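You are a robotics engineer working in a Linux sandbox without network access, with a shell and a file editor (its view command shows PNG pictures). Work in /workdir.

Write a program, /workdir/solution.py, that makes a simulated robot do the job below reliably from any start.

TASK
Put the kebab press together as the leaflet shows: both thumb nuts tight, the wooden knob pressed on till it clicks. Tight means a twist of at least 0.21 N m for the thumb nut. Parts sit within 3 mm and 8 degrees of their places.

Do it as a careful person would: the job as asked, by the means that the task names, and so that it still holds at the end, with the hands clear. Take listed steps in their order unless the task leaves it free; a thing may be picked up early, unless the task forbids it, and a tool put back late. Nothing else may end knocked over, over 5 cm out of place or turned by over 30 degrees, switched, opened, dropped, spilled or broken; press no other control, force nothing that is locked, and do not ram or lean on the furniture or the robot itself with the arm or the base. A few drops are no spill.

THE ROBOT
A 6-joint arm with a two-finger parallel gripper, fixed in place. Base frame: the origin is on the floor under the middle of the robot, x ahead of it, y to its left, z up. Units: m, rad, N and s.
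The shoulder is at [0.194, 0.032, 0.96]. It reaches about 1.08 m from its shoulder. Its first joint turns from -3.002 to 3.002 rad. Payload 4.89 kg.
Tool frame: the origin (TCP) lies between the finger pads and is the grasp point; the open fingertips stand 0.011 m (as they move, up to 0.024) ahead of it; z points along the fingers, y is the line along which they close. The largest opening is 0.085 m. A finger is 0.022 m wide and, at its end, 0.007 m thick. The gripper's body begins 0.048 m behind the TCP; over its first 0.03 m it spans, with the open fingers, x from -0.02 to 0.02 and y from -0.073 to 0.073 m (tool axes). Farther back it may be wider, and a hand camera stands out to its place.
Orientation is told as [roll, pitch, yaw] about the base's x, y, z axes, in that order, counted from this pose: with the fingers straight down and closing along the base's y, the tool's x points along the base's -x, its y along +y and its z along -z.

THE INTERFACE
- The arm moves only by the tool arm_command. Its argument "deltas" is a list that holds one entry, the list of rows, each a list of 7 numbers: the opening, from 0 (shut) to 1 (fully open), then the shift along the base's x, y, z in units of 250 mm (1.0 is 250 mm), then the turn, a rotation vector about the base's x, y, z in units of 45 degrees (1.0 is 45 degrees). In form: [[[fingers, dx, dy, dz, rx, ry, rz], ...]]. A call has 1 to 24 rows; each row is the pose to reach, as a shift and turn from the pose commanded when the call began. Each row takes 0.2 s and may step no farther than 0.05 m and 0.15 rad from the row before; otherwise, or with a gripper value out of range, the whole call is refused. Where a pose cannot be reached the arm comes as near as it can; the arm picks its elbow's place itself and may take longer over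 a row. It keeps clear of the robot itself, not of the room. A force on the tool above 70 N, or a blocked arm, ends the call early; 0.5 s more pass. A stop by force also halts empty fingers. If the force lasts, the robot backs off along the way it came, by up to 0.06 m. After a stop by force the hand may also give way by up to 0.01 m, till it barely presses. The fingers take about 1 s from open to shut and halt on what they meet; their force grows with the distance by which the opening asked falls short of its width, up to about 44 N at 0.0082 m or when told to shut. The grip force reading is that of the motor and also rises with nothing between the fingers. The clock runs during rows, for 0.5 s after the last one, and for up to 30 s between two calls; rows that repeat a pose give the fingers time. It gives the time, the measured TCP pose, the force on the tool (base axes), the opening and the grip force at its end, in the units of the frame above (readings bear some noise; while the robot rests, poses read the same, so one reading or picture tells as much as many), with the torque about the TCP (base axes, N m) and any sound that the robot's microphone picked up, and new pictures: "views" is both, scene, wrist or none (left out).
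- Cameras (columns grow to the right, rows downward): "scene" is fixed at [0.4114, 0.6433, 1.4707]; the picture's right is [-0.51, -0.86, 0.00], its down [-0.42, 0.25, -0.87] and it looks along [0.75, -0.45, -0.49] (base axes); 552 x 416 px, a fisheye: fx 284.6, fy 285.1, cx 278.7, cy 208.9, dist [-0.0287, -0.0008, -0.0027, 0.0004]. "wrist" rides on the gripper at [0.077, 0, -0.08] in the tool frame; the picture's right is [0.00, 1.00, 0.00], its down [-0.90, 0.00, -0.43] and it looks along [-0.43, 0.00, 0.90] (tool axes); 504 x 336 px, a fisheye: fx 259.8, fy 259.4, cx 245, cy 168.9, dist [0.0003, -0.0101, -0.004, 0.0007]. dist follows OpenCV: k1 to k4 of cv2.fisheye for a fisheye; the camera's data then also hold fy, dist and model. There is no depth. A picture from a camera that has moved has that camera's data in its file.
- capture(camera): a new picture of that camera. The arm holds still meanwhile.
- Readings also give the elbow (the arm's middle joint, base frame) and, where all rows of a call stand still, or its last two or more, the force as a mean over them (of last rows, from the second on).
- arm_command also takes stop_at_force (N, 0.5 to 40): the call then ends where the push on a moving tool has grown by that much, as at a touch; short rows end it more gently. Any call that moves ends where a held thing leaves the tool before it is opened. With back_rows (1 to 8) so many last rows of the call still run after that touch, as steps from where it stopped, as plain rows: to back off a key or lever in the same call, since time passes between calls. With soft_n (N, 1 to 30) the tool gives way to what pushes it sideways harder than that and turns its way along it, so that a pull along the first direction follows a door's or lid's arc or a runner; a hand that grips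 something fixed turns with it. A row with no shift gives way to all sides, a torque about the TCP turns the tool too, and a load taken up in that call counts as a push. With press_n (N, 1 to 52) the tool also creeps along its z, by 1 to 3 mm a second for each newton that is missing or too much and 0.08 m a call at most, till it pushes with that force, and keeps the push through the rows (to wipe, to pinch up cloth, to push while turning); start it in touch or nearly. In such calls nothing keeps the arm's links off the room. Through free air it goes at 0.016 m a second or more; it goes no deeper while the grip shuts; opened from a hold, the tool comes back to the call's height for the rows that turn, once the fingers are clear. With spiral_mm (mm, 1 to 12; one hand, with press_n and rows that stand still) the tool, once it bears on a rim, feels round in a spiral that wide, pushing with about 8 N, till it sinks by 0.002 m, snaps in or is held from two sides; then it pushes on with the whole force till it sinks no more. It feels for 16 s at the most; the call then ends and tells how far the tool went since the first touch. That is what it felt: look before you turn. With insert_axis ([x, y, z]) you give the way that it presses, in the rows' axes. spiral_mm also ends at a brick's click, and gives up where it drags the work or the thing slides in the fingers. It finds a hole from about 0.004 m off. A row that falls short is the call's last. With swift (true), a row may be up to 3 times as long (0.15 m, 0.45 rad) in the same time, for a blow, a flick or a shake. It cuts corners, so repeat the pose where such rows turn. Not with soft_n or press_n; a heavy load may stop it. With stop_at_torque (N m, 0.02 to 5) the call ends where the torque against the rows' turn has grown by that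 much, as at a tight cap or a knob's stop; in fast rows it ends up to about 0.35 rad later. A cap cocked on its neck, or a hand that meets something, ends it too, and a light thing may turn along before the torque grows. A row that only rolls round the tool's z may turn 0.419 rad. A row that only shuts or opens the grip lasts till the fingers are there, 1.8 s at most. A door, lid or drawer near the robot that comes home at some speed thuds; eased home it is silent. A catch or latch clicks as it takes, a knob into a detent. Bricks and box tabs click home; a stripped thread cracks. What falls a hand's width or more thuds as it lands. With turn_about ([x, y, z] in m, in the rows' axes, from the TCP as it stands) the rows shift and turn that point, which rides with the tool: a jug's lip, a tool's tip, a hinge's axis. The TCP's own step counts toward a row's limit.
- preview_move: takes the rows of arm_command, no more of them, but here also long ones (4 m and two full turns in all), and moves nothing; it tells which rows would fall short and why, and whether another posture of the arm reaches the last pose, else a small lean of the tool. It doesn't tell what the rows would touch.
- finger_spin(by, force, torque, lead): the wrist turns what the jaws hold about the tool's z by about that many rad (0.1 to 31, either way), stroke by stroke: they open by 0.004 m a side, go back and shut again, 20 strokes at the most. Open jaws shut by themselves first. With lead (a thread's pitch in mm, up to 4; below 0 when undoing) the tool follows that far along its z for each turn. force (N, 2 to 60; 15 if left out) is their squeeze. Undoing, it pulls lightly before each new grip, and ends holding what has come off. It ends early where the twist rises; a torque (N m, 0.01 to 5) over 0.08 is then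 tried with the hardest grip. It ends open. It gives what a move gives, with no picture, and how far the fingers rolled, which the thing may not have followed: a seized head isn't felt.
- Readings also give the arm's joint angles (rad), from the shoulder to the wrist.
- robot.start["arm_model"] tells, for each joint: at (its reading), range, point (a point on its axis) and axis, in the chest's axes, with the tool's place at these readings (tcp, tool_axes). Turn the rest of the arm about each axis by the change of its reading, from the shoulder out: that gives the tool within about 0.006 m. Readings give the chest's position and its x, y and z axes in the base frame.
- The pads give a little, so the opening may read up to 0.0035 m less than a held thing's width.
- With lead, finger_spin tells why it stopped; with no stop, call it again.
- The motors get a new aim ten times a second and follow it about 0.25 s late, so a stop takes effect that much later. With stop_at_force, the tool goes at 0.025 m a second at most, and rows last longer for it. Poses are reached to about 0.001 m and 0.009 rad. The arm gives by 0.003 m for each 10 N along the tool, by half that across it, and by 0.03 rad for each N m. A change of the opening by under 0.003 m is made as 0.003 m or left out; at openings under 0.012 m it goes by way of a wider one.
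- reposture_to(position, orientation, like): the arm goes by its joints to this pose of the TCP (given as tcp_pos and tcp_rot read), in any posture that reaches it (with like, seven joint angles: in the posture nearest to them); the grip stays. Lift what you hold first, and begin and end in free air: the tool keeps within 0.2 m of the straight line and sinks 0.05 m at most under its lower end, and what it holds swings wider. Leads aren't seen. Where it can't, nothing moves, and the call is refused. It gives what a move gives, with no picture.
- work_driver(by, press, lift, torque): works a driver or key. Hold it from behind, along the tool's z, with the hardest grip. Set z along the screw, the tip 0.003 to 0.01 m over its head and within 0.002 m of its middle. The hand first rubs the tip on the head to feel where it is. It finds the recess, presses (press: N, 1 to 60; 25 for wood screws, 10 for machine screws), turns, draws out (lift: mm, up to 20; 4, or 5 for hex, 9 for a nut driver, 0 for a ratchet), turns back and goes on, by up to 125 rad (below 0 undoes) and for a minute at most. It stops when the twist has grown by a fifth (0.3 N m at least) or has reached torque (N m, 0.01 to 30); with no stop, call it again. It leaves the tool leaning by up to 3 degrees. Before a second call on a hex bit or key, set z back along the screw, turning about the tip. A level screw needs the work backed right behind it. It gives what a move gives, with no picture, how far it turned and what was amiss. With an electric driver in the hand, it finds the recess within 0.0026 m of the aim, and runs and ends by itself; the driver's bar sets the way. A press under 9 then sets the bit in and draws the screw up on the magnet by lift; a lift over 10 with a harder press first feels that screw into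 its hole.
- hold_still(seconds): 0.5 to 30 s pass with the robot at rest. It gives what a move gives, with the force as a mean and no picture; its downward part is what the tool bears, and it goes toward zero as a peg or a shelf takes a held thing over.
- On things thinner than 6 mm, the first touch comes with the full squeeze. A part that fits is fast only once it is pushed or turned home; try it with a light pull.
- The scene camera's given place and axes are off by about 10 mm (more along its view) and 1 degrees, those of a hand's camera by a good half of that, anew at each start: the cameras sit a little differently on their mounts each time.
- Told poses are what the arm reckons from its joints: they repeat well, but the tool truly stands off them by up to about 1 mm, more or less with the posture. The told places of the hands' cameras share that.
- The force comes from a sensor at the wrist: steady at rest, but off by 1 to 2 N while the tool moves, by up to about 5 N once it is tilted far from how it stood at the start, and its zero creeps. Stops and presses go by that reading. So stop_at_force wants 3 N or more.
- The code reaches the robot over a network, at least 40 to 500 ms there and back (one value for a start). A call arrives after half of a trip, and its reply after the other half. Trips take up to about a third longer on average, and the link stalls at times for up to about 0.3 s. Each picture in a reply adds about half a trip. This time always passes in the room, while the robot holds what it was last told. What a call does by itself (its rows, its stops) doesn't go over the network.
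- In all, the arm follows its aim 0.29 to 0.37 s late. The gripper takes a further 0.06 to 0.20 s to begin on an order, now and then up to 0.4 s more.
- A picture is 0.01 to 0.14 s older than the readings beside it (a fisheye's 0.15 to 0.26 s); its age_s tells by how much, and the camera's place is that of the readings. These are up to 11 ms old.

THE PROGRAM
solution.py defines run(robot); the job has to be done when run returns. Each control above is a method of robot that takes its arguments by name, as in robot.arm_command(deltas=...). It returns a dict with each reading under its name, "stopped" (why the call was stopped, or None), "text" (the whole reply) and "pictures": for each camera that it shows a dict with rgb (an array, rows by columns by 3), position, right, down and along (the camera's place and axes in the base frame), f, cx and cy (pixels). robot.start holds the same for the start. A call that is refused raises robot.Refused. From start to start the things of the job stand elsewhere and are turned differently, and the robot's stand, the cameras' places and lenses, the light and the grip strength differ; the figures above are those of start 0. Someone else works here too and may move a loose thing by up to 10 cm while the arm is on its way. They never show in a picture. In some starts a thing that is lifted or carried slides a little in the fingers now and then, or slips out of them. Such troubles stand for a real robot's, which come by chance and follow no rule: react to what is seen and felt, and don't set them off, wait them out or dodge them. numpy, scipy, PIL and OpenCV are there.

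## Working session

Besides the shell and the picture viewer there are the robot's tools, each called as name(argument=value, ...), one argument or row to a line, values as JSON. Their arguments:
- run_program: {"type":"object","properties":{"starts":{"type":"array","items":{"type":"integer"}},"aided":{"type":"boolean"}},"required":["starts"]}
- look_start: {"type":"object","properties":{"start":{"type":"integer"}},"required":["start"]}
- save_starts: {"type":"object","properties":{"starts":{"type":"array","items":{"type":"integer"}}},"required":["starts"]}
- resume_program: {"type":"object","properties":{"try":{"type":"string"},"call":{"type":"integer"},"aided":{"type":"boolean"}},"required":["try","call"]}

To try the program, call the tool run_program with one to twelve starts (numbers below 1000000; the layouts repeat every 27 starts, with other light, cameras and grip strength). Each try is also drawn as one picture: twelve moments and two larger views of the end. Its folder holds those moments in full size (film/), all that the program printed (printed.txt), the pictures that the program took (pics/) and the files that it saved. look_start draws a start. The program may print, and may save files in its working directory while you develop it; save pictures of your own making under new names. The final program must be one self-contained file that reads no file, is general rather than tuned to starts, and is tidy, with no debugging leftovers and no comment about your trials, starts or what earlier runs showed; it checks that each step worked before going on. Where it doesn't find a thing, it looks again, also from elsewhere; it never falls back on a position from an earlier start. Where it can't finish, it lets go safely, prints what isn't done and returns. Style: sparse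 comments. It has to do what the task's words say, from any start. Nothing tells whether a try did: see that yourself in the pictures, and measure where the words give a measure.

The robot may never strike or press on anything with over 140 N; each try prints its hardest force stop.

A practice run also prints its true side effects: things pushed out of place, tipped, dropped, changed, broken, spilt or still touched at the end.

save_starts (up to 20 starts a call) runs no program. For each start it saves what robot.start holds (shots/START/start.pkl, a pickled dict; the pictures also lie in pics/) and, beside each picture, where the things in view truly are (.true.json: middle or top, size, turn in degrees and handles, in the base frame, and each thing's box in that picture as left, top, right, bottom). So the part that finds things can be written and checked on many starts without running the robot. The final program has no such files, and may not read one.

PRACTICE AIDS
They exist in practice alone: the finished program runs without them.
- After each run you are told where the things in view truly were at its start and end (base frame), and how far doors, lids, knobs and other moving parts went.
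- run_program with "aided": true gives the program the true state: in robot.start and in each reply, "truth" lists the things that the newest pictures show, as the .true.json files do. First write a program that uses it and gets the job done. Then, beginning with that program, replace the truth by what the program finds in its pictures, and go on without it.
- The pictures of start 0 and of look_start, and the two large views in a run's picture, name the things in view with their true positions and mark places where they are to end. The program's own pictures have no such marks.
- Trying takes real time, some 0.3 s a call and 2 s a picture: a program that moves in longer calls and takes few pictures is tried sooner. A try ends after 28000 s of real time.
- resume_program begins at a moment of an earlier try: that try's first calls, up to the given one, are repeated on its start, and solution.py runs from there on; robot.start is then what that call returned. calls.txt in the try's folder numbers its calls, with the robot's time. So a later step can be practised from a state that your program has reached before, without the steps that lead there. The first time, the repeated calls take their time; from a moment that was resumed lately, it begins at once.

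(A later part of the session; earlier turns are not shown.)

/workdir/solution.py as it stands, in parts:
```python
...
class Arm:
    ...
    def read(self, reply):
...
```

```bash
cd /workdir && cat src/g_grip.py src/h_job.py
```

```text
# ---------------------------------------------------------------- choosing grips

PLAY, BACK = 0.014, 0.05


def holds(kind):
    """Tool poses in the kind's frame at which it can be gripped, and a cost for each."""
    pitches = np.radians(np.arange(-165, 181, 15))
    poses = np.concatenate([at @ turn(Y, pitches) @ shift((bite - fingertip(kind.size)) * Z) for at, bite in kind.spots])
    costs = np.repeat(0.15 * np.arange(len(kind.spots)), len(pitches))
    balls = hand_balls(kind.size + PLAY)
    gaps = distance([Thing(kind, np.eye(4))], carry(poses, balls[:, :3]), 0.06) - balls[:, 3]
    return poses[gaps.min(1) > 0.002], costs[gaps.min(1) > 0.002]


def alike(kind, cants=(0,)):
    """Motions after which the kind looks the same; canted ones are made good as the jaws shut."""
    middle = shift(kind.height / 2 * Z)
    spins = np.linspace(0, 2 * np.pi, 24 if kind.round else 2, endpoint=False)
    flips = (0, np.pi) if kind.flips else (0,)
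    return np.array([middle @ turn(Z, spin) @ turn(X, flip + cant) @ undo(middle)
                     for spin, flip, cant in product(spins, flips, cants)])


class Hand(Arm):
    """Chooses how to hold things."""

    def rate(self, poses, size, rises, skip=(), margin=0.001):
        """Cost of shutting or opening the jaws at each pose, given that the shut hand also goes this much higher."""
        costs = np.full(poses.shape[:-2], np.inf)
        q, ok = inverse(poses)
        ok &= poses[..., 2, 2] < -0.4
        costs[ok] = np.arccos(np.minimum(-poses[ok][:, 2, 2], 1)) ** 2 + 2 * np.maximum(0.5 - q[ok][:, 2], 0) ** 2
        costs[ok] += 0.1 * np.maximum(abs(q[ok][:, 5]) - 2, 0) + 0.01 * abs(q[ok][:, 5] - inverse(self.tool)[0][5])
        checks = [(0, back, size + PLAY) for back in (0, BACK / 3, BACK / 1.5, BACK)] + [(rise, 0, size) for rise in rises]
        for rise, back, width in checks:
            ok = np.isfinite(costs)
            gaps = self.gaps(shift(rise * Z) @ poses[ok] @ shift(-back * Z), width, skip=skip)
            crowding = 0.03 * np.sum(np.maximum(1 - gaps / 0.012, 0) ** 2, -1)
            costs[ok] += np.where(gaps.min(-1) > margin, crowding, np.inf)
        return costs

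    def best(self, kind, poses, grips, rises, skip=(), margin=0.001):
        """For each grip, the cost of the best of the thing's poses, and that pose."""
        costs = self.rate(poses @ grips[:, None], kind.size, rises, skip, margin)
        return costs.min(1), poses[costs.argmin(1)]

    def plan(self, part, goal, rises, upright=False, cant=0):
        """The grip, and the tool's pose, with which to take the part for this goal; None if there is none."""
        kind = part.kind
        grips, costs = holds(kind)
        if upright:
            costs = np.where(grips[:, 2, 2] < -0.999, costs, np.inf)
        costs = costs + self.best(kind, goal @ alike(kind), grips, rises, [part])[0]
        grips, costs = grips[np.isfinite(costs)], costs[np.isfinite(costs)]
        more, poses = self.best(kind, part.pose @ alike(kind, {-cant, cant}), grips, (0, 0.01), [part])
        if np.isfinite(more).any():
            i = np.argmin(costs + more)
            self.cost = np.round([costs[i], more[i], cant], 2)  #dbg
            return grips[i], poses[i] @ grips[i]


# ---------------------------------------------------------------- keeping track

class Bench(Hand):
    """Keeps track of where things are."""

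    board, press, last_held = None, (), None

    @property
    def scenery(self):
        """All that may hide a part."""
        return [thing for thing in self.things if thing.kind not in (TABLE, BOARD, FENCE, AIRSPACE)] + [self.held] * bool(self.held)

    @property
    def loose(self):
        return [thing for thing in self.things if thing.kind in PARTS and thing not in self.press]

    def snap(self):
        view = super().snap()
        if self.board:
            view.balance(self.board, self.reference)
        return view

    @contextmanager
    def avoiding(self, thing):
        self.things.append(thing)
        try:
            yield
        finally:
            self.things.remove(thing)

    def looks(self, shots):
        views = [view for shot in shots if (view := self.look(*shot))]
        if not views:
            raise Trouble("there is no place to look from")
        return views

    def tour(self):
        """Pictures of the whole board."""
        R, middle = self.board.pose[:3, :3], self.board.place
        with self.avoiding(Thing(AIRSPACE, self.board.pose)):
            return self.looks((middle + along * R[:, 0], R @ offset, R @ side) for along, offset, side in (
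                (-0.22, (-0.1, -0.1, 0.33), -X), (-0.25, (0.06, 0.03, 0.33), X), (0, (0, 0.06, 0.35), Y),
                (0.25, (0.1, -0.1, 0.33), X), (0.22, (-0.06, 0.03, 0.33), -X), (0, (0, -0.17, 0.3), -Y)))

    def circle(self, target, out, up, angles):
        """Pictures of a place from several sides, counted from the robot's."""
        sides = turn(Z, np.array(angles))[:, :3, :3] @ unit((BASE - target) * [1, 1, 0])
        return self.looks((target, out * side + up * Z, side) for side in sides)

    def find_board(self):
        self.things = [Thing(TABLE, shift(0.885 * Z))]
        views = [View(self.robot.start["pictures"]["wrist"], self.robot.start["width"], self.mount)]
        sweep = [0, -1, 1, -2, 2]
        for attempt in range(12):
            at, size = blue_patch(views[-3:] if attempt < 2 else views[1:][-3:])
            if attempt and np.all(abs(size - 2 * BOARD.half[:2]) < [0.05, 0.04]):
                break
            target = at[:3, 3] if at is not None and attempt % 4 < 3 else None
            if target is None:
                target = carry(turn(Z, sweep[0]), np.array([[0.7, 0, TABLE_TOP]]))[0]
                sweep.append(sweep.pop(0))
            views += self.circle(target, 0.1, 0.42, [0])
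        else:
            raise Trouble("the board is not in sight")
        self.board = Thing(BOARD, at)
        views[-1].balance(self.board, np.log([100, 120, 140]))
        self.reference = views[-1].reference
        self.things = [Thing(TABLE, shift((TABLE_TOP - 0.1) * Z)), self.board, Thing(FENCE, at)]
        return views[-1]

    def confirm(self, thing, views, reach=0.003):
        """Refines where a thing stands, and gives the evidence for its being there."""
        slide(views, [thing], self.scenery, reach, 0.001)
        fit(views, [[thing]], self.scenery, [0.002, 0.002, 0, 0, 0, 0.02])
        score = evidence(views, thing, self.scenery)
        note(self, "confirm", round(score, 2), describe(self, thing))  #dbg
        return score

    def missing(self, kind):
        return sum(thing.kind is kind for thing in self.things) < PARTS.count(kind)

    def add(self, found, least=0.3):
        """Takes the best of the found things as known, if enough speaks for it."""
        for score, thing in found[:1]:
            note(self, "locate", round(score, 2), describe(self, thing))  #dbg
            if score > least:
                thing.sure = score > 0.36 and thing.pose[2, 2] > 0.999 and thing.kind is not KNOB
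                self.things.append(thing)
                return thing

    def spot(self, kind, views):
        return self.add(locate(kind, views, self.board, self.scenery))

    def close_up(self, thing):
        """What a close look shows where a thing seems to be, however it may lie there."""
        with self.avoiding(thing):
            views = self.circle(thing.middle, 0.11, 0.17 + thing.kind.height / 2, (-1.2, 0.2, 1.6))
        found = locate(thing.kind, views, self.board, self.scenery, thing.middle)
        return ranked(found + [(settle(views, thing, self.scenery, self.board), thing)])

    def study(self, part):
        self.things.remove(part)
        if found := self.add(self.close_up(part)):
            found.sure = True

    def seek(self, kind):
        """Looks for a thing on and round the board, and takes a close look at whatever is like it."""
        spots = np.array([(x, abs(x) / 6, BOARD.height) for x in (0, 0.27, -0.27, 0.5, -0.5)])
        places = sorted(carry(self.board.pose, spots), key=lambda place: norm(place - self.last_held))
        seen, found = [], []
        for place in [np.r_[self.last_held[:2], BOARD_TOP], *places]:
            views = self.circle(place, 0.11, 0.3, (-1.5, 0, 1.5, 3))
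            for score, thing in locate(kind, views, self.board, self.scenery)[:3]:
                if score > 0.15 and all(norm(thing.middle - other) > 0.04 for other in seen):
                    note(self, "seek", round(score, 2), describe(self, thing))  #dbg
                    seen.append(thing.middle)
                    found = ranked(found + self.close_up(thing))
                    if found[0][0] > 0.4:
                        break
            if thing := self.add(found, 0.3 if place is places[-1] else 0.34):
                thing.sure = True
                return thing
        raise Trouble(f"the {kind.name} is not in sight")

    def calibrate(self, views):
        flat = [[thing] for thing in self.loose if thing.pose[2, 2] > 0.999]
        fit(views, flat + [self.press], self.scenery, [0.003, 0.003, 0, 0, 0, 0.02], (3, 2, 1.5, 1.5), mount=self.mount)
        note(self, "mount", mount_error(self))  #dbg

    def survey(self):
        """Calibrates the camera and finds everything."""
        self.board, self.press = None, ()
        views = [self.find_board()]
        self.last_held = self.board.place
        self.things.append(Thing(LEAFLET, self.board.pose @ shift([-0.05, 0.22, 0]) @ turn(X, -0.47)))
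        views += self.tour()
        fit(views, [[self.board]], [], [0.02, 0.02, 0, 0, 0, 0.05], (30, 20, 14, 10, 7, 6, 3, 3, 2, 2, 2), mount=self.mount)
        if evidence(views, self.board, []) < 0.33:
            raise Trouble("the board cannot be made out")
        self.things[-1].pose = leaflet_pose(views, self.board)
        self.press = [self.spot(STAND, views) or self.seek(STAND)]
        for kind in PARTS:
            self.spot(kind, views)
            if kind is NOZZLE:
                self.calibrate(views)
        for kind, riders in ((HOLDER, [NOZZLE]), (REST, [YOKE, BAR])):
            if middles := [thing.middle[:2] for thing in self.loose if thing.kind in riders]:
                rack = Thing(kind, pose(self.board.pose[:3, :3], np.r_[np.mean(middles, 0), BOARD_TOP]))
                slide(views, [rack], self.scenery, 0.06, 0.002)
                if self.confirm(rack, views) > 0.22:
                    self.things.append(rack)
        views += self.circle(self.press[0].middle, 0.15, 0.17, (-1.3, 0, 1.3))
        views += self.circle(self.press[0].middle, 0.04, 0.22, (2.5, -2.5))
        self.calibrate(views)
        note(self, "stand", describe(self, self.press[0]))  #dbg

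    def follow_stand(self, views):
        """Finds the stand again, and with it all that is on it."""
        stand, known = self.press[0], self.press[0].pose
        mounts = [undo(known) @ thing.pose for thing in self.press]

        def move(at):
            for thing, mount in zip(self.press, mounts):
                thing.pose = at @ turn(Z, np.pi * (at[:3, 0] @ known[:3, 0] < 0)) @ mount

        found = []
        for at in [known] + [thing.pose for _, thing in locate(STAND, views, self.board, [])[:1]]:
            move(at)
            found.append((self.confirm(stand, views), stand.pose))
        score, at = ranked(found)[0]
        move(at if score > 0.22 else known)
        if score <= 0.22:
            raise Trouble("the stand is not in sight")

    def review(self):
        """Looks everything over again, and forgets the parts that are no longer in their places."""
        self.go(raised(self.tool, 1.02))
        views = self.tour()
        self.follow_stand(views)
        views += self.circle(self.press[0].middle, 0.15, 0.19, (-1.3, 0, 1.3))
        self.follow_stand(views)
        for thing in self.loose:
            if (score := self.confirm(thing, views)) < 0.36:
                self.things.remove(thing)
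                if not self.add(locate(thing.kind, views, self.board, self.scenery), max(0.3, 1.2 * score)) and score > 0.2:
                    self.add([(score, thing)], 0)
        return views
```

```bash
cd /workdir && cat src/i_job.py
```

```text
# ---------------------------------------------------------------- the job

class Step:
    """Where a part goes, how high it is let go, and the things that it is threaded onto or into (mm above the board)."""

    def __init__(self, kind, side, seat, free, *guides):
        self.kind, self.x, self.seat, self.free = kind, side * POST, seat / 1000, free / 1000
        self.guides = [(guide, z / 1000) for guide, z in guides]
        self.hover = self.guides[0][1] + 0.012
        self.rises = np.linspace(0, self.hover - self.free, 4)


STEPS = [
    Step(DISH, 0, 18, 20, (STAND, 27)),
    Step(SPACER, -1, 18, 83, (STAND, 194), (STAND, 163)),
    Step(SPACER, 1, 18, 83, (STAND, 194), (STAND, 163)),
    Step(YOKE, 0, 76, 121, (STAND, 194), (STAND, 163)),
    Step(NOZZLE, 0, 60, 60, (YOKE, 88), (YOKE, 78)),
    Step(BARREL, 0, 88, 88, (NOZZLE, 100)),
    Step(PISTON, 0, 100, 100, (BARREL, 163)),
    Step(BAR, 0, 163, 163, (PISTON, 225), (STAND, 194)),
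    Step(NUT, -1, 177, 191, (STAND, 194)),
    Step(NUT, 1, 177, 191, (STAND, 194)),
    Step(COLLAR, 0, 177, 177, (PISTON, 225)),
    Step(KNOB, 0, 213, 214, (PISTON, 225)),
]


class Job(Bench):
    reviewed = False

    def station(self, step, height, guide=STAND):
        """The part's pose at a height above its seat's axis, as the guide marks that."""
        thing = next(thing for thing in self.press if thing.kind is guide)
        on_axis = carry(thing.pose, np.array([[step.x, 0, min(BOARD_TOP + height - thing.place[2], guide.height)]]))[0]
        return pose(self.press[0].pose[:3, :3], np.r_[on_axis[:2], BOARD_TOP + height])

    def stand_moved(self, view):
        """Whether the picture shows too little red where the stand's foot should be."""
        stand = self.press[0]
        points = carry(stand.pose, np.array([(x, y, 0.018) for x, y in product(
            np.linspace(-0.09, 0.09, 19), np.linspace(-0.054, 0.054, 11))]))
        points = points[view.shows(points)]
        points = points[view.clear(points + 0.001 * Z, self.scenery)]
        note(self, "red", len(points), len(points) and view.tint("red", points).mean().round(2))  #dbg
        return len(points) > 15 and view.tint("red", points).mean() < 0.5

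    def pick(self, part, grip, grasp):
        kind, planned = part.kind, part.pose
        self.opening = kind.size + PLAY
        self.go(grasp @ shift(-BACK * Z))
        if self.confirm(part, [self.snap()], 0.015) < 0.16 or norm(part.place - planned[:3, 3]) > 0.005:
            raise Trouble(f"the {kind.name} is no longer there")
        grasp = part.pose @ undo(planned) @ grasp
        self.follow([line(self.tool, grasp @ shift(-0.7 * BACK * Z))])
        if not self.creep(grasp, 8):
            raise Trouble(f"the fingers met something on their way to the {kind.name}")
        error = (undo(self.tool) @ grasp)[:3, 3]
        self.fingers(0)
        note(self, "gripped", self.width, error * 1000, self.force)  #dbg
        if abs(self.width - kind.size) > 0.003:
            raise Trouble(f"the fingers missed the {kind.name}")
        self.things.remove(part)
        self.held, self.grip, self.clicked = part, shift(error * [1, 0, 1]) @ undo(grip), False
        self.taken_from = part.pose
        view = self.snap()
        fit([view], [[part]], self.scenery, [0.0006] * 3 + [0.008] * 3, (4, 3, 2, 1.5))
        self.seen_grip = undo(self.tool) @ part.pose
        note(self, "bias", round(evidence([view], part, self.scenery), 2), offset(pose(self.tool[:3, :3], part.middle), self.tool @ self.grip, part.pose), describe(self, part))  #dbg
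        self.lift()

    def lift(self):
        """Raises the held part straight up till it is free of all things."""
        path = shift(np.arange(0.025, 0.22, 0.005)[:, None] * Z) @ self.tool
        free = distance(self.things, carry(path @ self.grip, self.held.kind.body), 0.01).min(1) > 0.004
        if not self.creep(raised(self.tool, path[free.argmax(), 2, 3]), 15, 0.005):
            self.check_hold()
            raise Trouble(f"the {self.held.kind.name} is stuck")
        self.check_hold()

    @property
    def holding(self):
        return abs(self.width - self.held.kind.size) < 0.004

    def check_hold(self):
        if not self.holding:
            raise Trouble(f"the {self.held.kind.name} slipped")

    def measure_grip(self, view):
        """Compares how the part sits in the fingers with how it sat, and tells whether it has slid or swung."""
        self.check_hold()
        part = self.held
        part.pose = before = self.tool @ self.seen_grip
        still = search([view], [part], self.scenery, np.eye(4)[None])[0]
        pads = self.tool @ shift((fingertip(self.width) - 0.008) * Z)
        trials = np.array([(x, 0, z, 0, pitch, 0) for x, z, pitch in product(
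            np.arange(-0.008, 0.0081, 0.0008), np.arange(-0.004, 0.016, 0.0008), np.arange(-0.3, 0.31, 0.025))])
        motions = nudge(pads, trials)
        scores = search([view], [part], self.scenery, motions, 1000000)
        part.pose = motions[np.argmax(scores * (1 - 8 * norm(trials[:, :3], axis=1) - 0.8 * abs(trials[:, 4])))] @ before
        fit([view], [[part]], self.scenery, [0.001, 0, 0.001, 0, 0.01, 0], frame=pads)
        moved = search([view], [part], self.scenery, np.eye(4)[None])[0]
        slid = moved > 1.25 * still and norm(carry(part.pose, part.kind.body) - carry(before, part.kind.body), axis=1).max() > 0.001
        change = offset(pads, before, part.pose)  #dbg
        if slid:
            motion = undo(self.tool) @ part.pose @ undo(self.seen_grip)
            self.grip, self.seen_grip = motion @ self.grip, motion @ self.seen_grip
        part.pose = self.tool @ self.grip
        note(self, "held", "SLID" * bool(slid), round(still, 2), round(moved, 2), change, describe(self, part))  #dbg
        return slid

    def facing(self, goal, rises):
        """The best of the ways round in which the held part can be brought to the goal."""
        kind = self.held.kind
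        (cost,), (best,) = self.best(kind, goal @ alike(kind), undo(self.grip)[None], rises, margin=-0.0015)
        if np.isinf(cost):
            raise Trouble(f"the {kind.name} cannot be put there as it is held")
        return undo(goal) @ best

    def let_go(self, at):
        part, self.held = self.held, None
        self.fingers(part.kind.size + PLAY)
        part.pose = at
        self.things.append(part)
        self.back_off()

    def free_places(self, kind, near):
        """Places on the board, within easy reach and clear of all things, best first."""
        grid = carry(self.board.pose, np.array([(x, y, BOARD.height) for x, y in product(
            np.arange(-0.36, 0.37, 0.02), np.arange(-0.1, 0.13, 0.02))]))
        room = distance(self.scenery, grid + 0.01 * Z, 0.15) - kind.half.max()
        cost = 0.08 * norm(grid - near, axis=1) - np.minimum(room, 0.07) + np.maximum(norm((grid - BASE)[:, :2], axis=1) - 0.8, 0)
        places = []
        for i in np.argsort(cost):
            if room[i] > 0.015 and all(norm(grid[i] - place) > 0.07 for place in places):
                places.append(grid[i])
        return places[:4]

    def perches(self, part):
        """Poses in which to set a part down, upright if possible, else so that it comes to lie on its side."""
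        kind = part.kind
        yaws = heading(self.board.pose[:3, 0]) + np.arange(8) * np.pi / 4
        places = self.free_places(kind, part.middle)
        upright = [resting(kind, place, 0, yaw) for place in places for yaw in yaws[:1 if kind.round else 4]]
        tilts = (1.3, 1.57) if len(kind.rests) > 1 else ()
        return upright + [resting(kind, place, tilt, yaw) for tilt, place, yaw in product(tilts, places, yaws)]

    def set_down(self, perch):
        part = self.held
        facing = self.facing(perch, (0, 0.02))
        for _ in range(2):
            self.go(shift(0.02 * Z) @ perch @ facing @ undo(self.grip))
            if not self.measure_grip(self.snap()):
                break
        self.creep(shift(-0.004 * Z) @ perch @ facing @ undo(self.grip), 4, 0.002)
        self.check_hold()
        part.sure = perch[2, 2] > 0.999
        self.let_go(perch)

    def move_over(self, part):
        """Puts a part nearer, or more upright, for a better grip."""
        perches = self.perches(part)
        for cant, perch in product((0, 0.08, 0.16), perches):
            if plan := self.plan(part, perch, (0, 0.02), cant=cant):
                note(self, "move over", perch[:3, 3], perch[2, 2], self.cost)  #dbg
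                self.pick(part, *plan)
                return self.set_down(perch)
        part.sure = False
        raise Trouble(f"there is no way to grip the {part.kind.name}")

    def thread(self, step, facing):
        """Lowers the held part onto or into its guides, and tells whether it got all the way."""
        def aim(height, guide):
            return self.station(step, height, guide) @ facing @ undo(self.grip)

        def height():
            self.check_hold()
            return (self.held.pose @ undo(facing))[2, 3] - BOARD_TOP

        for guide, entry in step.guides:
            if height() > entry and self.creep(aim(entry + 0.003, guide)):
                self.creep(aim(entry - 0.004, guide), step=0.002)
            note(self, "entry", round(entry * 1000), "at", round(height() * 1000, 1), "off", (self.held.pose @ undo(facing) - self.station(step, height(), guide))[:2, 3] * 1000, brief(self))  #dbg
            if height() > entry - 0.0013:
                self.send([self.tool] * 2, press_n=6, spiral_mm=3, insert_axis=[0, 0, -1])
                note(self, "SPIRAL", round(height() * 1000, 1), (self.held.pose @ undo(facing) - self.station(step, height(), guide))[:2, 3] * 1000, brief(self))  #dbg
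            if height() > entry - 0.0013:
                return False
        falls = step.free > step.seat + 0.02
        if height() < step.free + 0.008 or self.creep(aim(step.free + 0.005, STAND), step=0.005):
            self.creep(aim(step.free - 0.003 * (not falls), STAND), step=0.002)
        note(self, "down at", round(height() * 1000, 1), brief(self))  #dbg
        return height() < step.free + (0.02 if falls else 0.0045)

    def insert(self, step):
        misses = 0
        for _ in range(6):
            facing = self.facing(self.station(step, step.free), step.rises)
            hover = self.station(step, step.hover, step.guides[0][0]) @ facing
            drop(self, hover @ undo(self.grip))  #dbg
            self.go(hover @ undo(self.grip))
            view = self.snap()
            if self.measure_grip(view):
                continue
            if self.stand_moved(view) and not self.reviewed:
                raise Trouble("the stand has moved")
            if self.thread(step, facing):
                return self.held.pose @ undo(facing)
            self.creep(shift((hover[2, 3] - self.held.place[2]) * Z) @ self.tool, 15, 0.005)
            if (misses := misses + 1) == 2:
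                break
        raise Trouble(f"the {step.kind.name} does not go in")

    def is_on(self, part, step):
        """Whether the part sits on its guide already."""
        seat = self.station(step, step.seat)
        offsets = carry(undo(seat) @ part.pose @ alike(part.kind), part.kind.body) - part.kind.body
        highest = step.free - step.seat - 0.002 if part.kind is NUT else 0.003
        return np.any((norm(offsets[..., :2], axis=-1).max(1) < 0.005) & (offsets[..., 2].max(1) < highest))

    def inspect(self, part, step):
        """Checks that the part has come to rest on its seat."""
        seat, expected, views = self.station(step, step.seat), part.pose, [self.snap()]
        for _ in range(2):
            part.pose = expected
            if self.confirm(part, views, 0.006) > 0.22 and norm(part.place - seat[:3, 3]) < 0.0026:
                note(self, "seated", (undo(seat) @ part.pose)[:2, 3] * 1000, (undo(seat) @ expected)[:2, 3] * 1000)  #dbg
                part.pose = pose(part.pose[:3, :3], (part.place + expected[:3, 3]) / 2)
                return
            note(self, "DOUBT", (undo(seat) @ part.pose)[:2, 3] * 1000)  #dbg
            views = self.circle(part.middle, 0.16, 0.14, (-0.9, 0.9))
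        part.sure = False
        raise Trouble(f"the {part.kind.name} is not on its seat")

    def screw(self, nut, step):
        """Runs the nut down its stud and tightens it."""
        if self.held:
            self.held = None
            self.things.append(nut)
        else:
            grasp = self.plan(nut, nut.pose, (0,), upright=True)
            if grasp is None:
                raise Trouble("there is no way to grip the thumb nut")
            self.opening = NUT.size + PLAY
            self.go(grasp[1] @ shift(-BACK * Z))
            self.creep(grasp[1], 8)
        heights = np.arange(step.seat - 0.003, step.hover, 0.0005)
        for _ in range(10):
            stopped = self.call("finger_spin", by=10, force=20, torque=0.27, lead=2)["stopped"]
            self.opening = self.width
            note(self, "spin", self.tool[2, 3], self.reply.get("fingers rolled"), brief(self))  #dbg
            nut.pose = self.station(step, step.seat)
            scores = search([self.snap()], [nut], self.scenery, shift((heights - step.seat)[:, None] * Z))
            height = heights[scores.argmax()]
            nut.pose = self.station(step, height)
            note(self, "nut at", round(height * 1000, 1), round(scores.max(), 2), describe(self, nut))  #dbg
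            if stopped or scores.max() < 0.15:
                break
            upright = turn(Z, heading(self.tool[:3, 0]) + np.pi) @ DOWN
            centred = shift(nut.place + (0.006 + fingertip(NUT.size)) * Z) @ upright
            self.follow([line(self.tool, shift(0.005 * Z) @ centred), line(shift(0.005 * Z) @ centred, centred)])
        self.back_off()
        if "torque" not in (stopped or "") or height > step.seat + 0.0025:
            raise Trouble("the thumb nut does not come tight")

    def press_knob(self, step):
        """Presses the knob with the shut fingertips till it clicks."""
        top = self.station(step, step.free + KNOB.height, PISTON)
        tips = np.array([DOWN @ turn(Y, pitch) @ shift(-fingertip(0) * Z) for pitch in np.radians([0, 8, -8, 16, -16])])
        poses = (shift(0.008 * Z) @ top @ alike(KNOB) @ tips[:, None]).reshape(-1, 4, 4)
        start = poses[self.rate(poses, 0, (0,)).argmin()]
        self.opening = 0
        self.go(start)
        self.creep(shift(-0.012 * Z) @ start, step=0.002)
        note(self, "knob touch", brief(self))  #dbg
        for _ in range(20):
            if self.clicked or self.force[2] > 55:
                break
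            self.send([shift(-0.0015 * Z) @ self.tool] * 2)
        note(self, "knob", brief(self))  #dbg
        self.send(line(self.tool, shift(0.02 * Z) @ self.tool))
        self.back_off()
        if not self.clicked:
            raise Trouble("the knob does not click")

    def berth(self):
        """Where to move the stand if the arm cannot stand upright over both posts or get past them to a part."""
        stand, reaches = self.press[0], []
        for part in self.loose:
            poses = (part.pose @ alike(part.kind) @ holds(part.kind)[0][:, None]).reshape(-1, 4, 4)
            costs = self.rate(poses, part.kind.size, (0,), [part, stand])
            if np.isfinite(costs).any():
                reaches.append(arm_balls(inverse(poses[np.isfinite(costs)])[0], hand_balls(part.kind.size + PLAY)))
        reaches.sort(key=lambda reach: len(reach[0]))

        def serves(at, slack):
            trial = Thing(STAND, at)
            return norm((carry(at, POSTS) - BASE)[:, :2], axis=1).max() < 0.867 - slack and all(
                (distance([trial], centres, radii + 0.05) - radii).min(1).max() > slack for centres, radii in reaches)

        if serves(stand.pose, 0.002):
            return None
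        ticks = np.arange(-0.15, 0.151, 0.01)
        moves = np.array([(x, y, 0, 0, 0, yaw) for x, y, yaw in product(ticks, ticks, np.arange(-0.45, 0.46, 0.09))])
        poses = nudge(shift(stand.place), moves) @ stand.pose
        ways = norm(carry(poses, POSTS) - carry(stand.pose, POSTS), axis=-1)
        around = [thing for thing in self.scenery if thing not in self.press]
        for at in poses[np.argsort(ways.sum(1) + ways.max(1))]:
            on_board = np.all(abs(carry(undo(self.board.pose) @ at, POSTS)[:, :2]) < BOARD.half[:2] - 0.03)
            if on_board and serves(at, 0.012) and distance(around, carry(line(stand.pose, at, 0.02), STAND.body), 0.02).min() > 0.008:
                return at

    def make_room(self):
        """Pulls the stand into its berth, a post at a time."""
        stand = self.press[0]
        for pulls in range(7):
            if (goal := self.berth()) is None:
                break
            ways = carry(goal, POSTS) - carry(stand.pose, POSTS)
            way, post = ways[norm(ways, axis=1).argmax()], POSTS[norm(ways, axis=1).argmax()]
            way *= min(1, 0.04 / norm(way))
            grips, costs = holds(POLE)
            poses = stand.pose @ shift(post) @ alike(POLE) @ grips[:, None]
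            costs = costs[:, None] + self.rate(poses, POLE.size, ()) + self.rate(shift(way) @ poses, POLE.size, (), self.press)
            note(self, "drag", ways, costs.min())  #dbg
            if np.isinf(costs.min()):
                break
            grasp = poses.reshape(-1, 4, 4)[costs.argmin()]
            self.opening = POLE.size + PLAY
            self.go(grasp @ shift(-BACK * Z))
            if not self.creep(grasp, 8):
                raise Trouble("the fingers met something on their way to the post")
            self.fingers(0)
            self.creep(shift(way) @ self.tool, 35)
            note(self, "dragged", brief(self))  #dbg
            self.fingers(POLE.size + PLAY)
            pivot = carry(stand.pose, -post[None])[0]
            before, after = (carry(stand.pose, post[None])[0] - pivot + k * (self.tool - grasp)[:3, 3] * [1, 1, 0] for k in (0, 1))
            motion = nudge(shift(pivot), [*(after - norm(before) * unit(after)), 0, 0, np.cross(unit(before), unit(after))[2]])
            for thing in self.press:
                thing.pose = motion @ thing.pose
            self.back_off()
            self.follow_stand(self.circle(stand.middle, 0.15, 0.2, (-1.3, 0, 1.3)))
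        if pulls:
            self.review()

    def review(self):
        """Also finds the missing parts anew, first of all on the seat that is to be filled next."""
        views = super().review()
        step = STEPS[len(self.press) - 1]
        for height in (step.seat, step.guides[0][1] - 0.002)[:1 + (step.kind is NUT)]:
            part = Thing(step.kind, self.station(step, height))
            if self.missing(step.kind) and self.confirm(part, views) > 0.3:
                self.things.append(part)
        for kind in PARTS:
            if self.missing(kind):
                self.spot(kind, views)

    def choose(self, step):
        """The nearest loose part for this step, once it is known well enough to be gripped."""
        for _ in range(5):
            if self.missing(step.kind):
                self.seek(step.kind)
            parts = [thing for thing in self.loose if thing.kind is step.kind]
            part = min(parts, key=lambda thing: norm(thing.place - self.station(step, step.free)[:3, 3]))
            if part.sure:
                return part
            self.study(part)
        raise Trouble(f"the {step.kind.name} cannot be made out")

    def put(self, step):
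        kind = step.kind
        self.make_room()
        for _ in range(4):
            part = self.choose(step)
            if self.is_on(part, step):
                part.pose = self.station(step, step.seat if kind is not NUT else part.place[2] - BOARD_TOP)
                break
            if plan := self.plan(part, self.station(step, step.free), step.rises, upright=kind is NUT):
                note(self, "==", kind.name, self.cost)  #dbg
                self.pick(part, *plan)
                reached = self.insert(step)
                if kind is not NUT:
                    self.let_go(pose(self.press[0].pose[:3, :3], np.r_[reached[:2, 3], BOARD_TOP + step.seat]))
                break
            self.move_over(part)
        else:
            raise Trouble(f"there is no good grip on the {kind.name}")
        if kind is NUT:
            self.screw(part, step)
        self.inspect(part, step)
        if kind is KNOB:
            self.press_knob(step)
        self.press.append(part)

    def empty_hand(self):
        """Sets down what the hand still holds, opens it and draws it back."""
        part = self.held
        if part and self.holding:
            try:
                self.lift()
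                for perch in [*self.perches(part), self.taken_from]:
                    if np.isfinite(self.best(part.kind, perch @ alike(part.kind), undo(self.grip)[None], (0, 0.02), margin=-0.0015)[0]):
                        return self.set_down(perch)
            except Trouble as trouble:
                note(self, "TROUBLE in empty_hand", trouble)  #dbg
                print(f"Mishap while setting the {part.kind.name} down: {trouble}.")
        if self.held:
            self.held, self.last_held = None, self.held.middle
        if self.opening < self.width - 0.002 or self.width < 0.002:
            self.fingers(self.width + PLAY)
        self.back_off()

    def persist(self, action, *arguments):
        """Tries an action till it works, and looks things over after each mishap."""
        for attempt in range(7):
            try:
                self.reviewed = attempt > 0
                if attempt:
                    self.empty_hand()
                if attempt and self.press:
                    self.review()
                return action(*arguments)
            except Trouble as trouble:
                note(self, "TROUBLE", trouble)  #dbg
                print(f"Mishap: {trouble}.")
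        raise Trouble("it failed too often")


def run(robot):
    robot = Recorder(robot)  #dbg
    job = Job(robot)
    try:
        job.persist(job.survey)
        for step in STEPS:
            job.persist(job.put, step)
    except Trouble:
        print("Not done:", ", ".join(step.kind.name for step in STEPS[max(len(job.press) - 1, 0):]))
    finally:
        try:
            job.empty_hand()
            job.go(raised(job.tool, 1.1))
        except Trouble as trouble:
            print(f"The hand is not drawn back: {trouble}.")
        robot.save()  #dbg
```

```bash
cd /workdir && cat src/z_dbg.py dev/log.sh dev/build.py
```

```text
class Recorder:
    def __init__(self, robot):
        self.inner, self.start, self.Refused, self.log = robot, robot.start, robot.Refused, []
        self.notes = []
        self.log.append(("start", {}, self.strip(robot.start)))

    def strip(self, reply):
        return {**reply, "pictures": {c: {k: v for k, v in p.items() if k != "rgb"} for c, p in (reply.get("pictures") or {}).items()}}

    def __getattr__(self, name):
        def call(**kw):
            try:
                reply = getattr(self.inner, name)(**kw)
            except self.Refused as e:
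                self.log.append((name, kw, str(e)))
                raise
            self.log.append((name, kw, self.strip(reply)))
            return reply
        return call

    def save(self):
        import json
        if type(self.inner).__name__ != "Replay":
            with open("log.json", "w") as f:
                json.dump(self.log, f, default=lambda o: o.tolist())
            with open("notes.txt", "w") as f:
                f.write("\n".join(self.notes) + "\n")


def note(arm, *words):
    import time
    np.set_printoptions(precision=4, suppress=True, linewidth=200)
    arm.robot.notes.append(" ".join(map(str, ["[%d %.0fs]" % (len(arm.robot.log) - 1, arm.reply.get("clock", 0)), *words])))
    if type(arm.robot.inner).__name__ == "Replay":
        print(arm.robot.notes[-1])


def brief(arm):
    r = arm.reply
    heard = [l for l in r["text"].split("\n") if "heard" in l]
    return "F%s M%s w%.4f %s %s" % (r["force"], r["moment"], r["width"], (r["stopped"] or "")[:170].replace("the force on the tool changed by as much as was asked; the commanded pose now lies on the row's line, as far along as the tool got", "touch"), " ".join(heard))


def offset(frame, A, B):
    D = undo(frame) @ B @ undo(A) @ frame
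    return np.round(np.r_[D[:3, 3], Rotation.from_matrix(D[:3, :3]).as_rotvec()] * 1000, 1)


def mount_error(arm):
    return offset(arm.mount.told, arm.mount.told, arm.mount.true)


def describe(arm, thing):
    text = "%s %s t%.0f" % (thing.kind.name, np.round(thing.middle, 4), np.degrees(np.arccos(np.clip(thing.pose[2, 2], -1, 1))))
    truth = arm.reply.get("truth") or []
    same = [t for t in (truth.get("things", []) if isinstance(truth, dict) else truth) if thing.kind.name in t["name"] and "holder" not in t["name"]]
    if same:
        t = min(same, key=lambda t: norm(thing.middle - t["centre"]))
        text += " err%s tt%s" % (np.round((thing.middle - t["centre"]) * 1000, 1), t["tilt"])
    return text


DROP = 0


def drop(job, goal):
    """Practice only: lets the held part fall somewhere on its way."""
    if not hasattr(job, "dice"):
        job.dice, job.tossed = np.random.default_rng(int(job.mount.told[:3, 3].sum() * 1e7) % 100000), set()
    if len(job.press) in job.tossed or not DROP:
        return
    job.tossed.add(len(job.press))
    if job.dice.random() > DROP or not (legs := job.route(goal)):
        return
    path = np.concatenate(legs)
    length = np.cumsum(np.r_[0, norm(np.diff(path[:, :3, 3], axis=0), axis=1)])
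    k = max(2, np.searchsorted(length, job.dice.uniform(0.05, 0.97) * length[-1]))
    j = max(1, np.searchsorted(length, length[k] - 0.04))
    job.follow([path[:j]])
    m = min(len(path) - 1, np.searchsorted(length, length[k] + 0.03))
    rows = [(0, path[(j + k) // 2]), (0, path[k]), (job.width + 0.007, path[(k + m) // 2]), (job.width + 0.007, path[m])]
    note(job, "DROP", job.held.kind.name, path[k][:3, 3])
    job.call("arm_command", deltas=[[[w / 0.085, *(T[:3, 3] - job.tool[:3, 3]) / 0.25, *rotation_between(job.tool, T) / (np.pi / 4)] for w, T in rows]])
    job.fingers(0)
    job.check_hold()
#!/bin/bash
# log.sh RUN [pattern]
sed 's/np.float64//g; s/\(\.[0-9][0-9][0-9][0-9]\)[0-9]*/\1/g; s/ cpu[0-9]*//' /workdir/runs/$1/notes.txt | grep -E "${2:-.}" | cut -c1-${3:-200}
import glob,sys,re
def source(debug=True,files=None):
    out=''
    for f in sorted(files or glob.glob('/workdir/src/*.py')):
        if not debug and f.endswith('_dbg.py'): continue
        t=open(f).read()
        if not debug: t=''.join(l for l in t.splitlines(True) if '#dbg' not in l)
        out+=t
    return out
if __name__=='__main__':
    final='final' in sys.argv
    extra=''.join(open(a).read() for a in sys.argv[1:] if a.endswith('.py'))
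    open('/workdir/solution.py','w').write(source(not final)+extra)
    open('/workdir/dev/k.py','w').write(source(True))
    print('built','final' if final else 'debug',len(source(not final).splitlines()),'lines')
```

```bash
cd /workdir && export OMP_NUM_THREADS=1 OPENBLAS_NUM_THREADS=1 && python3 dev/build.py && python3 -c "import ast;ast.parse(open('solution.py').read())" && python3 -m pyflakes solution.py 2>/dev/null | head; ls runs | tail -5
```

```text
built debug 1679 lines
021_start16
022_start0
023_start0
024_start0
025_start21
```

run_program(
  starts=[17,9,12,26],
  aided=true,
)

```text
start 17: the program ran to its end; ended at 1687 s after 502 calls; force stops 0; side effects: none; picture: runs/026_start17/film.png
truly, at the start (base frame, m): press stand middle [0.868, -0.274, 0.849], turned 131.0 degrees; steel dish middle [0.692, -0.136, 0.764], turned 78.0 degrees; black spacer middle [0.814, -0.09, 0.781], turned 7.0 degrees; black spacer middle [0.933, 0.023, 0.781], turned 47.0 degrees; wide yoke middle [1.05, -0.117, 0.772], turned -135.0 degrees; brass nozzle middle [0.612, -0.272, 0.78], turned -135.0 degrees; steel barrel middle [0.77, -0.482, 0.789], turned -89.0 degrees; white piston middle [0.605, -0.535, 0.814], turned 129.0 degrees; red crossbar middle [0.983, -0.049, 0.773], turned -135.0 degrees; thumb nut middle [0.586, -0.349, 0.76], turned -107.0 degrees; thumb nut middle [0.663, -0.568, 0.76], turned -15.0 degrees; wooden knob middle [0.41, -0.385, 0.77], turned -116.0 degrees
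truly, at the end (base frame, m): press stand middle [0.753, -0.356, 0.849], turned 158.0 degrees; steel dish middle [0.752, -0.358, 0.782], turned 132.0 degrees; black spacer middle [0.686, -0.328, 0.799], turned -13.0 degrees; black spacer middle [0.82, -0.384, 0.799], turned 14.0 degrees; wide yoke middle [1.05, -0.117, 0.772], turned -135.0 degrees; brass nozzle middle [0.611, -0.273, 0.78], turned -135.0 degrees; steel barrel middle [0.77, -0.482, 0.789], turned -89.0 degrees; white piston middle [0.605, -0.535, 0.814], turned 129.0 degrees; red crossbar middle [0.982, -0.05, 0.773], turned -135.0 degrees; green collar middle [0.961, 0.082, 0.76], turned 37.0 degrees; thumb nut middle [0.586, -0.349, 0.76], turned -107.0 degrees; thumb nut middle [0.662, -0.568, 0.76], turned -15.0 degrees; wooden knob middle [0.41, -0.385, 0.77], turned -116.0 degrees; white plate rest middle [1.018, -0.085, 0.759], turned -135.0 degrees; blue prep board middle [0.795, -0.23, 0.746], turned -135.0 degrees; leaflet middle [1.051, -0.477, 0.873], turned -132.0 degrees
Mishap: the spacer does not go in.
Mishap: there is no way to grip the yoke.
Mishap: there is no way to grip the yoke.
Mishap: there is no way to grip the yoke.
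Mishap: there is no way to grip the yoke.
Mishap: there is no way to grip the yoke.
Mishap: there is no way to grip the yoke.
Mishap: there is no way to grip the yoke.
Not done: yoke, nozzle, barrel, piston, crossbar, thumb nut, thumb nut, collar, knob

start 9: the program ran to its end; ended at 4002 s after 987 calls; force stops 0; side effects: none; picture: runs/026_start9/film.png
truly, at the start (base frame, m): press stand middle [0.868, -0.235, 0.849], turned -73.0 degrees; steel dish middle [0.704, -0.214, 0.764], turned -173.0 degrees; black spacer middle [0.646, -0.006, 0.781], turned -147.0 degrees; black spacer middle [0.677, -0.088, 0.781], turned -13.0 degrees; wide yoke middle [0.875, 0.068, 0.772], turned -90.0 degrees; brass nozzle middle [0.675, -0.352, 0.78], turned -90.0 degrees; steel barrel middle [0.794, -0.435, 0.789], turned -163.0 degrees; white piston middle [0.837, -0.539, 0.814], turned -115.0 degrees; red crossbar middle [0.78, 0.068, 0.773], turned -90.0 degrees; green collar middle [0.594, -0.168, 0.755], turned -18.0 degrees; thumb nut middle [0.661, -0.518, 0.76], turned -77.0 degrees; thumb nut middle [0.726, -0.512, 0.76], turned -68.0 degrees; wooden knob middle [0.702, -0.611, 0.77], turned 134.0 degrees; blue prep board middle [0.775, -0.192, 0.746], turned -90.0 degrees; white nozzle holder middle [0.675, -0.352, 0.765], turned -90.0 degrees
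truly, at the end (base frame, m): press stand middle [0.851, -0.239, 0.849], turned -84.0 degrees; steel dish middle [0.852, -0.24, 0.782], turned 115.0 degrees; black spacer middle [0.859, -0.311, 0.799], turned -164.0 degrees; black spacer middle [0.844, -0.168, 0.799], turned -5.0 degrees; wide yoke middle [0.851, -0.24, 0.834], turned -84.0 degrees; steel barrel middle [0.851, -0.239, 0.877], turned -144.0 degrees; white piston middle [0.851, -0.239, 0.914], turned -93.0 degrees; red crossbar middle [0.78, 0.068, 0.773], turned -90.0 degrees; green collar middle [0.594, -0.168, 0.755], turned -18.0 degrees; thumb nut middle [0.661, -0.518, 0.76], turned -77.0 degrees; thumb nut middle [0.726, -0.512, 0.76], turned -68.0 degrees; wooden knob middle [0.702, -0.611, 0.77], turned 134.0 degrees; white plate rest middle [0.83, 0.068, 0.759], turned -90.0 degrees; folded red t-shirt middle [0.77, 0.576, 0.771], turned -89.0 degrees
Mishap: the piston is not on its seat.
Mishap: the piston is not in sight.
Mishap: the piston is not in sight.
Mishap: the piston is not in sight.
Mishap: the piston is not in sight.
Mishap: the piston is not in sight.
Mishap: the piston is not in sight.
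Not done: piston, crossbar, thumb nut, thumb nut, collar, knob

start 12: the program ran to its end; ended at 1390 s after 417 calls; force stops 0; side effects: none; picture: runs/026_start12/film.png
truly, at the start (base frame, m): press stand middle [0.706, -0.223, 0.849], turned 28.0 degrees; steel dish middle [0.485, -0.219, 0.764], turned 9.0 degrees; black spacer middle [0.571, -0.032, 0.781], turned 29.0 degrees; black spacer middle [0.557, -0.117, 0.781], turned -171.0 degrees; wide yoke middle [0.725, 0.06, 0.772], turned -90.0 degrees; brass nozzle middle [0.525, -0.36, 0.78], turned -90.0 degrees; steel barrel middle [0.512, -0.55, 0.789], turned -118.0 degrees; white piston middle [0.717, -0.53, 0.814], turned -127.0 degrees; red crossbar middle [0.63, 0.06, 0.773], turned -90.0 degrees; green collar middle [0.467, -0.023, 0.76], turned 79.0 degrees; thumb nut middle [0.599, -0.453, 0.76], turned -28.0 degrees; thumb nut middle [0.618, -0.516, 0.76], turned 110.0 degrees; wooden knob middle [0.57, -0.702, 0.758], turned 63.0 degrees; white nozzle holder middle [0.525, -0.36, 0.765], turned -90.0 degrees
truly, at the end (base frame, m): press stand middle [0.706, -0.223, 0.849], turned 28.0 degrees; steel dish middle [0.707, -0.223, 0.782], turned 8.0 degrees; black spacer middle [0.643, -0.257, 0.799], turned 167.0 degrees; wide yoke middle [0.707, -0.223, 0.834], turned 28.0 degrees; steel barrel middle [0.706, -0.225, 0.877], turned -88.0 degrees; white piston middle [0.707, -0.224, 0.914], turned -113.0 degrees; red crossbar middle [0.707, -0.223, 0.922], turned -152.0 degrees; green collar middle [0.707, -0.224, 0.937], turned 31.0 degrees; thumb nut middle [0.643, -0.257, 0.937], turned 149.0 degrees; thumb nut middle [0.77, -0.189, 0.937], turned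 57.0 degrees; wooden knob middle [0.707, -0.224, 0.983], turned -142.0 degrees; blue prep board middle [0.625, -0.2, 0.746], turned -90.0 degrees; leaflet middle [0.974, -0.102, 0.873], turned -101.0 degrees; white nozzle holder middle [0.525, -0.36, 0.765], turned -90.0 degrees
Mishap: the yoke does not go in.
Mishap: the arm was stopped in row 5: the held thing left the tool.

start 26: the program ran to its end; ended at 4493 s after 1066 calls; force stops 0; side effects: none; picture: runs/026_start26/film.png
truly, at the start (base frame, m): press stand middle [0.805, -0.15, 0.849], turned -90.0 degrees; steel dish middle [0.651, -0.181, 0.764], turned -144.0 degrees; black spacer middle [0.987, 0.061, 0.753], turned 93.0 degrees; black spacer middle [0.709, 0.063, 0.781], turned 167.0 degrees; wide yoke middle [0.875, 0.11, 0.772], turned -90.0 degrees; brass nozzle middle [0.675, -0.31, 0.78], turned -90.0 degrees; steel barrel middle [0.793, -0.342, 0.789], turned 20.0 degrees; white piston middle [0.94, -0.203, 0.814], turned -150.0 degrees; red crossbar middle [0.78, 0.11, 0.773], turned -90.0 degrees; green collar middle [0.676, 0.126, 0.76], turned 127.0 degrees; thumb nut middle [0.881, -0.394, 0.76], turned -90.0 degrees; thumb nut middle [0.769, -0.436, 0.76], turned 172.0 degrees; wooden knob middle [1.012, -0.417, 0.758], turned 116.0 degrees; blue prep board middle [0.775, -0.15, 0.746], turned -90.0 degrees; white nozzle holder middle [0.675, -0.31, 0.765], turned -90.0 degrees; white plate rest middle [0.83, 0.11, 0.759], turned -90.0 degrees
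truly, at the end (base frame, m): press stand middle [0.805, -0.15, 0.849], turned -90.0 degrees; steel dish middle [0.804, -0.149, 0.782], turned -127.0 degrees; black spacer middle [0.805, -0.078, 0.799], turned 96.0 degrees; black spacer middle [0.805, -0.222, 0.799], turned 143.0 degrees; wide yoke middle [0.805, -0.149, 0.834], turned -90.0 degrees; steel barrel middle [0.804, -0.149, 0.877], turned 35.0 degrees; white piston middle [0.804, -0.149, 0.914], turned -149.0 degrees; red crossbar middle [0.78, 0.11, 0.773], turned -90.0 degrees; green collar middle [0.676, 0.126, 0.76], turned 127.0 degrees; thumb nut middle [0.881, -0.394, 0.76], turned -90.0 degrees; thumb nut middle [0.769, -0.436, 0.76], turned 172.0 degrees; wooden knob middle [1.012, -0.417, 0.758], turned 116.0 degrees; leaflet middle [1.116, -0.167, 0.873], turned -84.0 degrees; blue prep board middle [0.775, -0.15, 0.746], turned -90.0 degrees; white plate rest middle [0.83, 0.11, 0.759], turned -90.0 degrees
Mishap: the spacer does not go in.
Mishap: the piston is not on its seat.
Mishap: the piston is not in sight.
Mishap: the piston is not in sight.
Mishap: the piston is not in sight.
Mishap: the piston is not in sight.
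Mishap: the piston is not in sight.
Mishap: the piston is not in sight.
Not done: piston, crossbar, thumb nut, thumb nut, collar, knob
```

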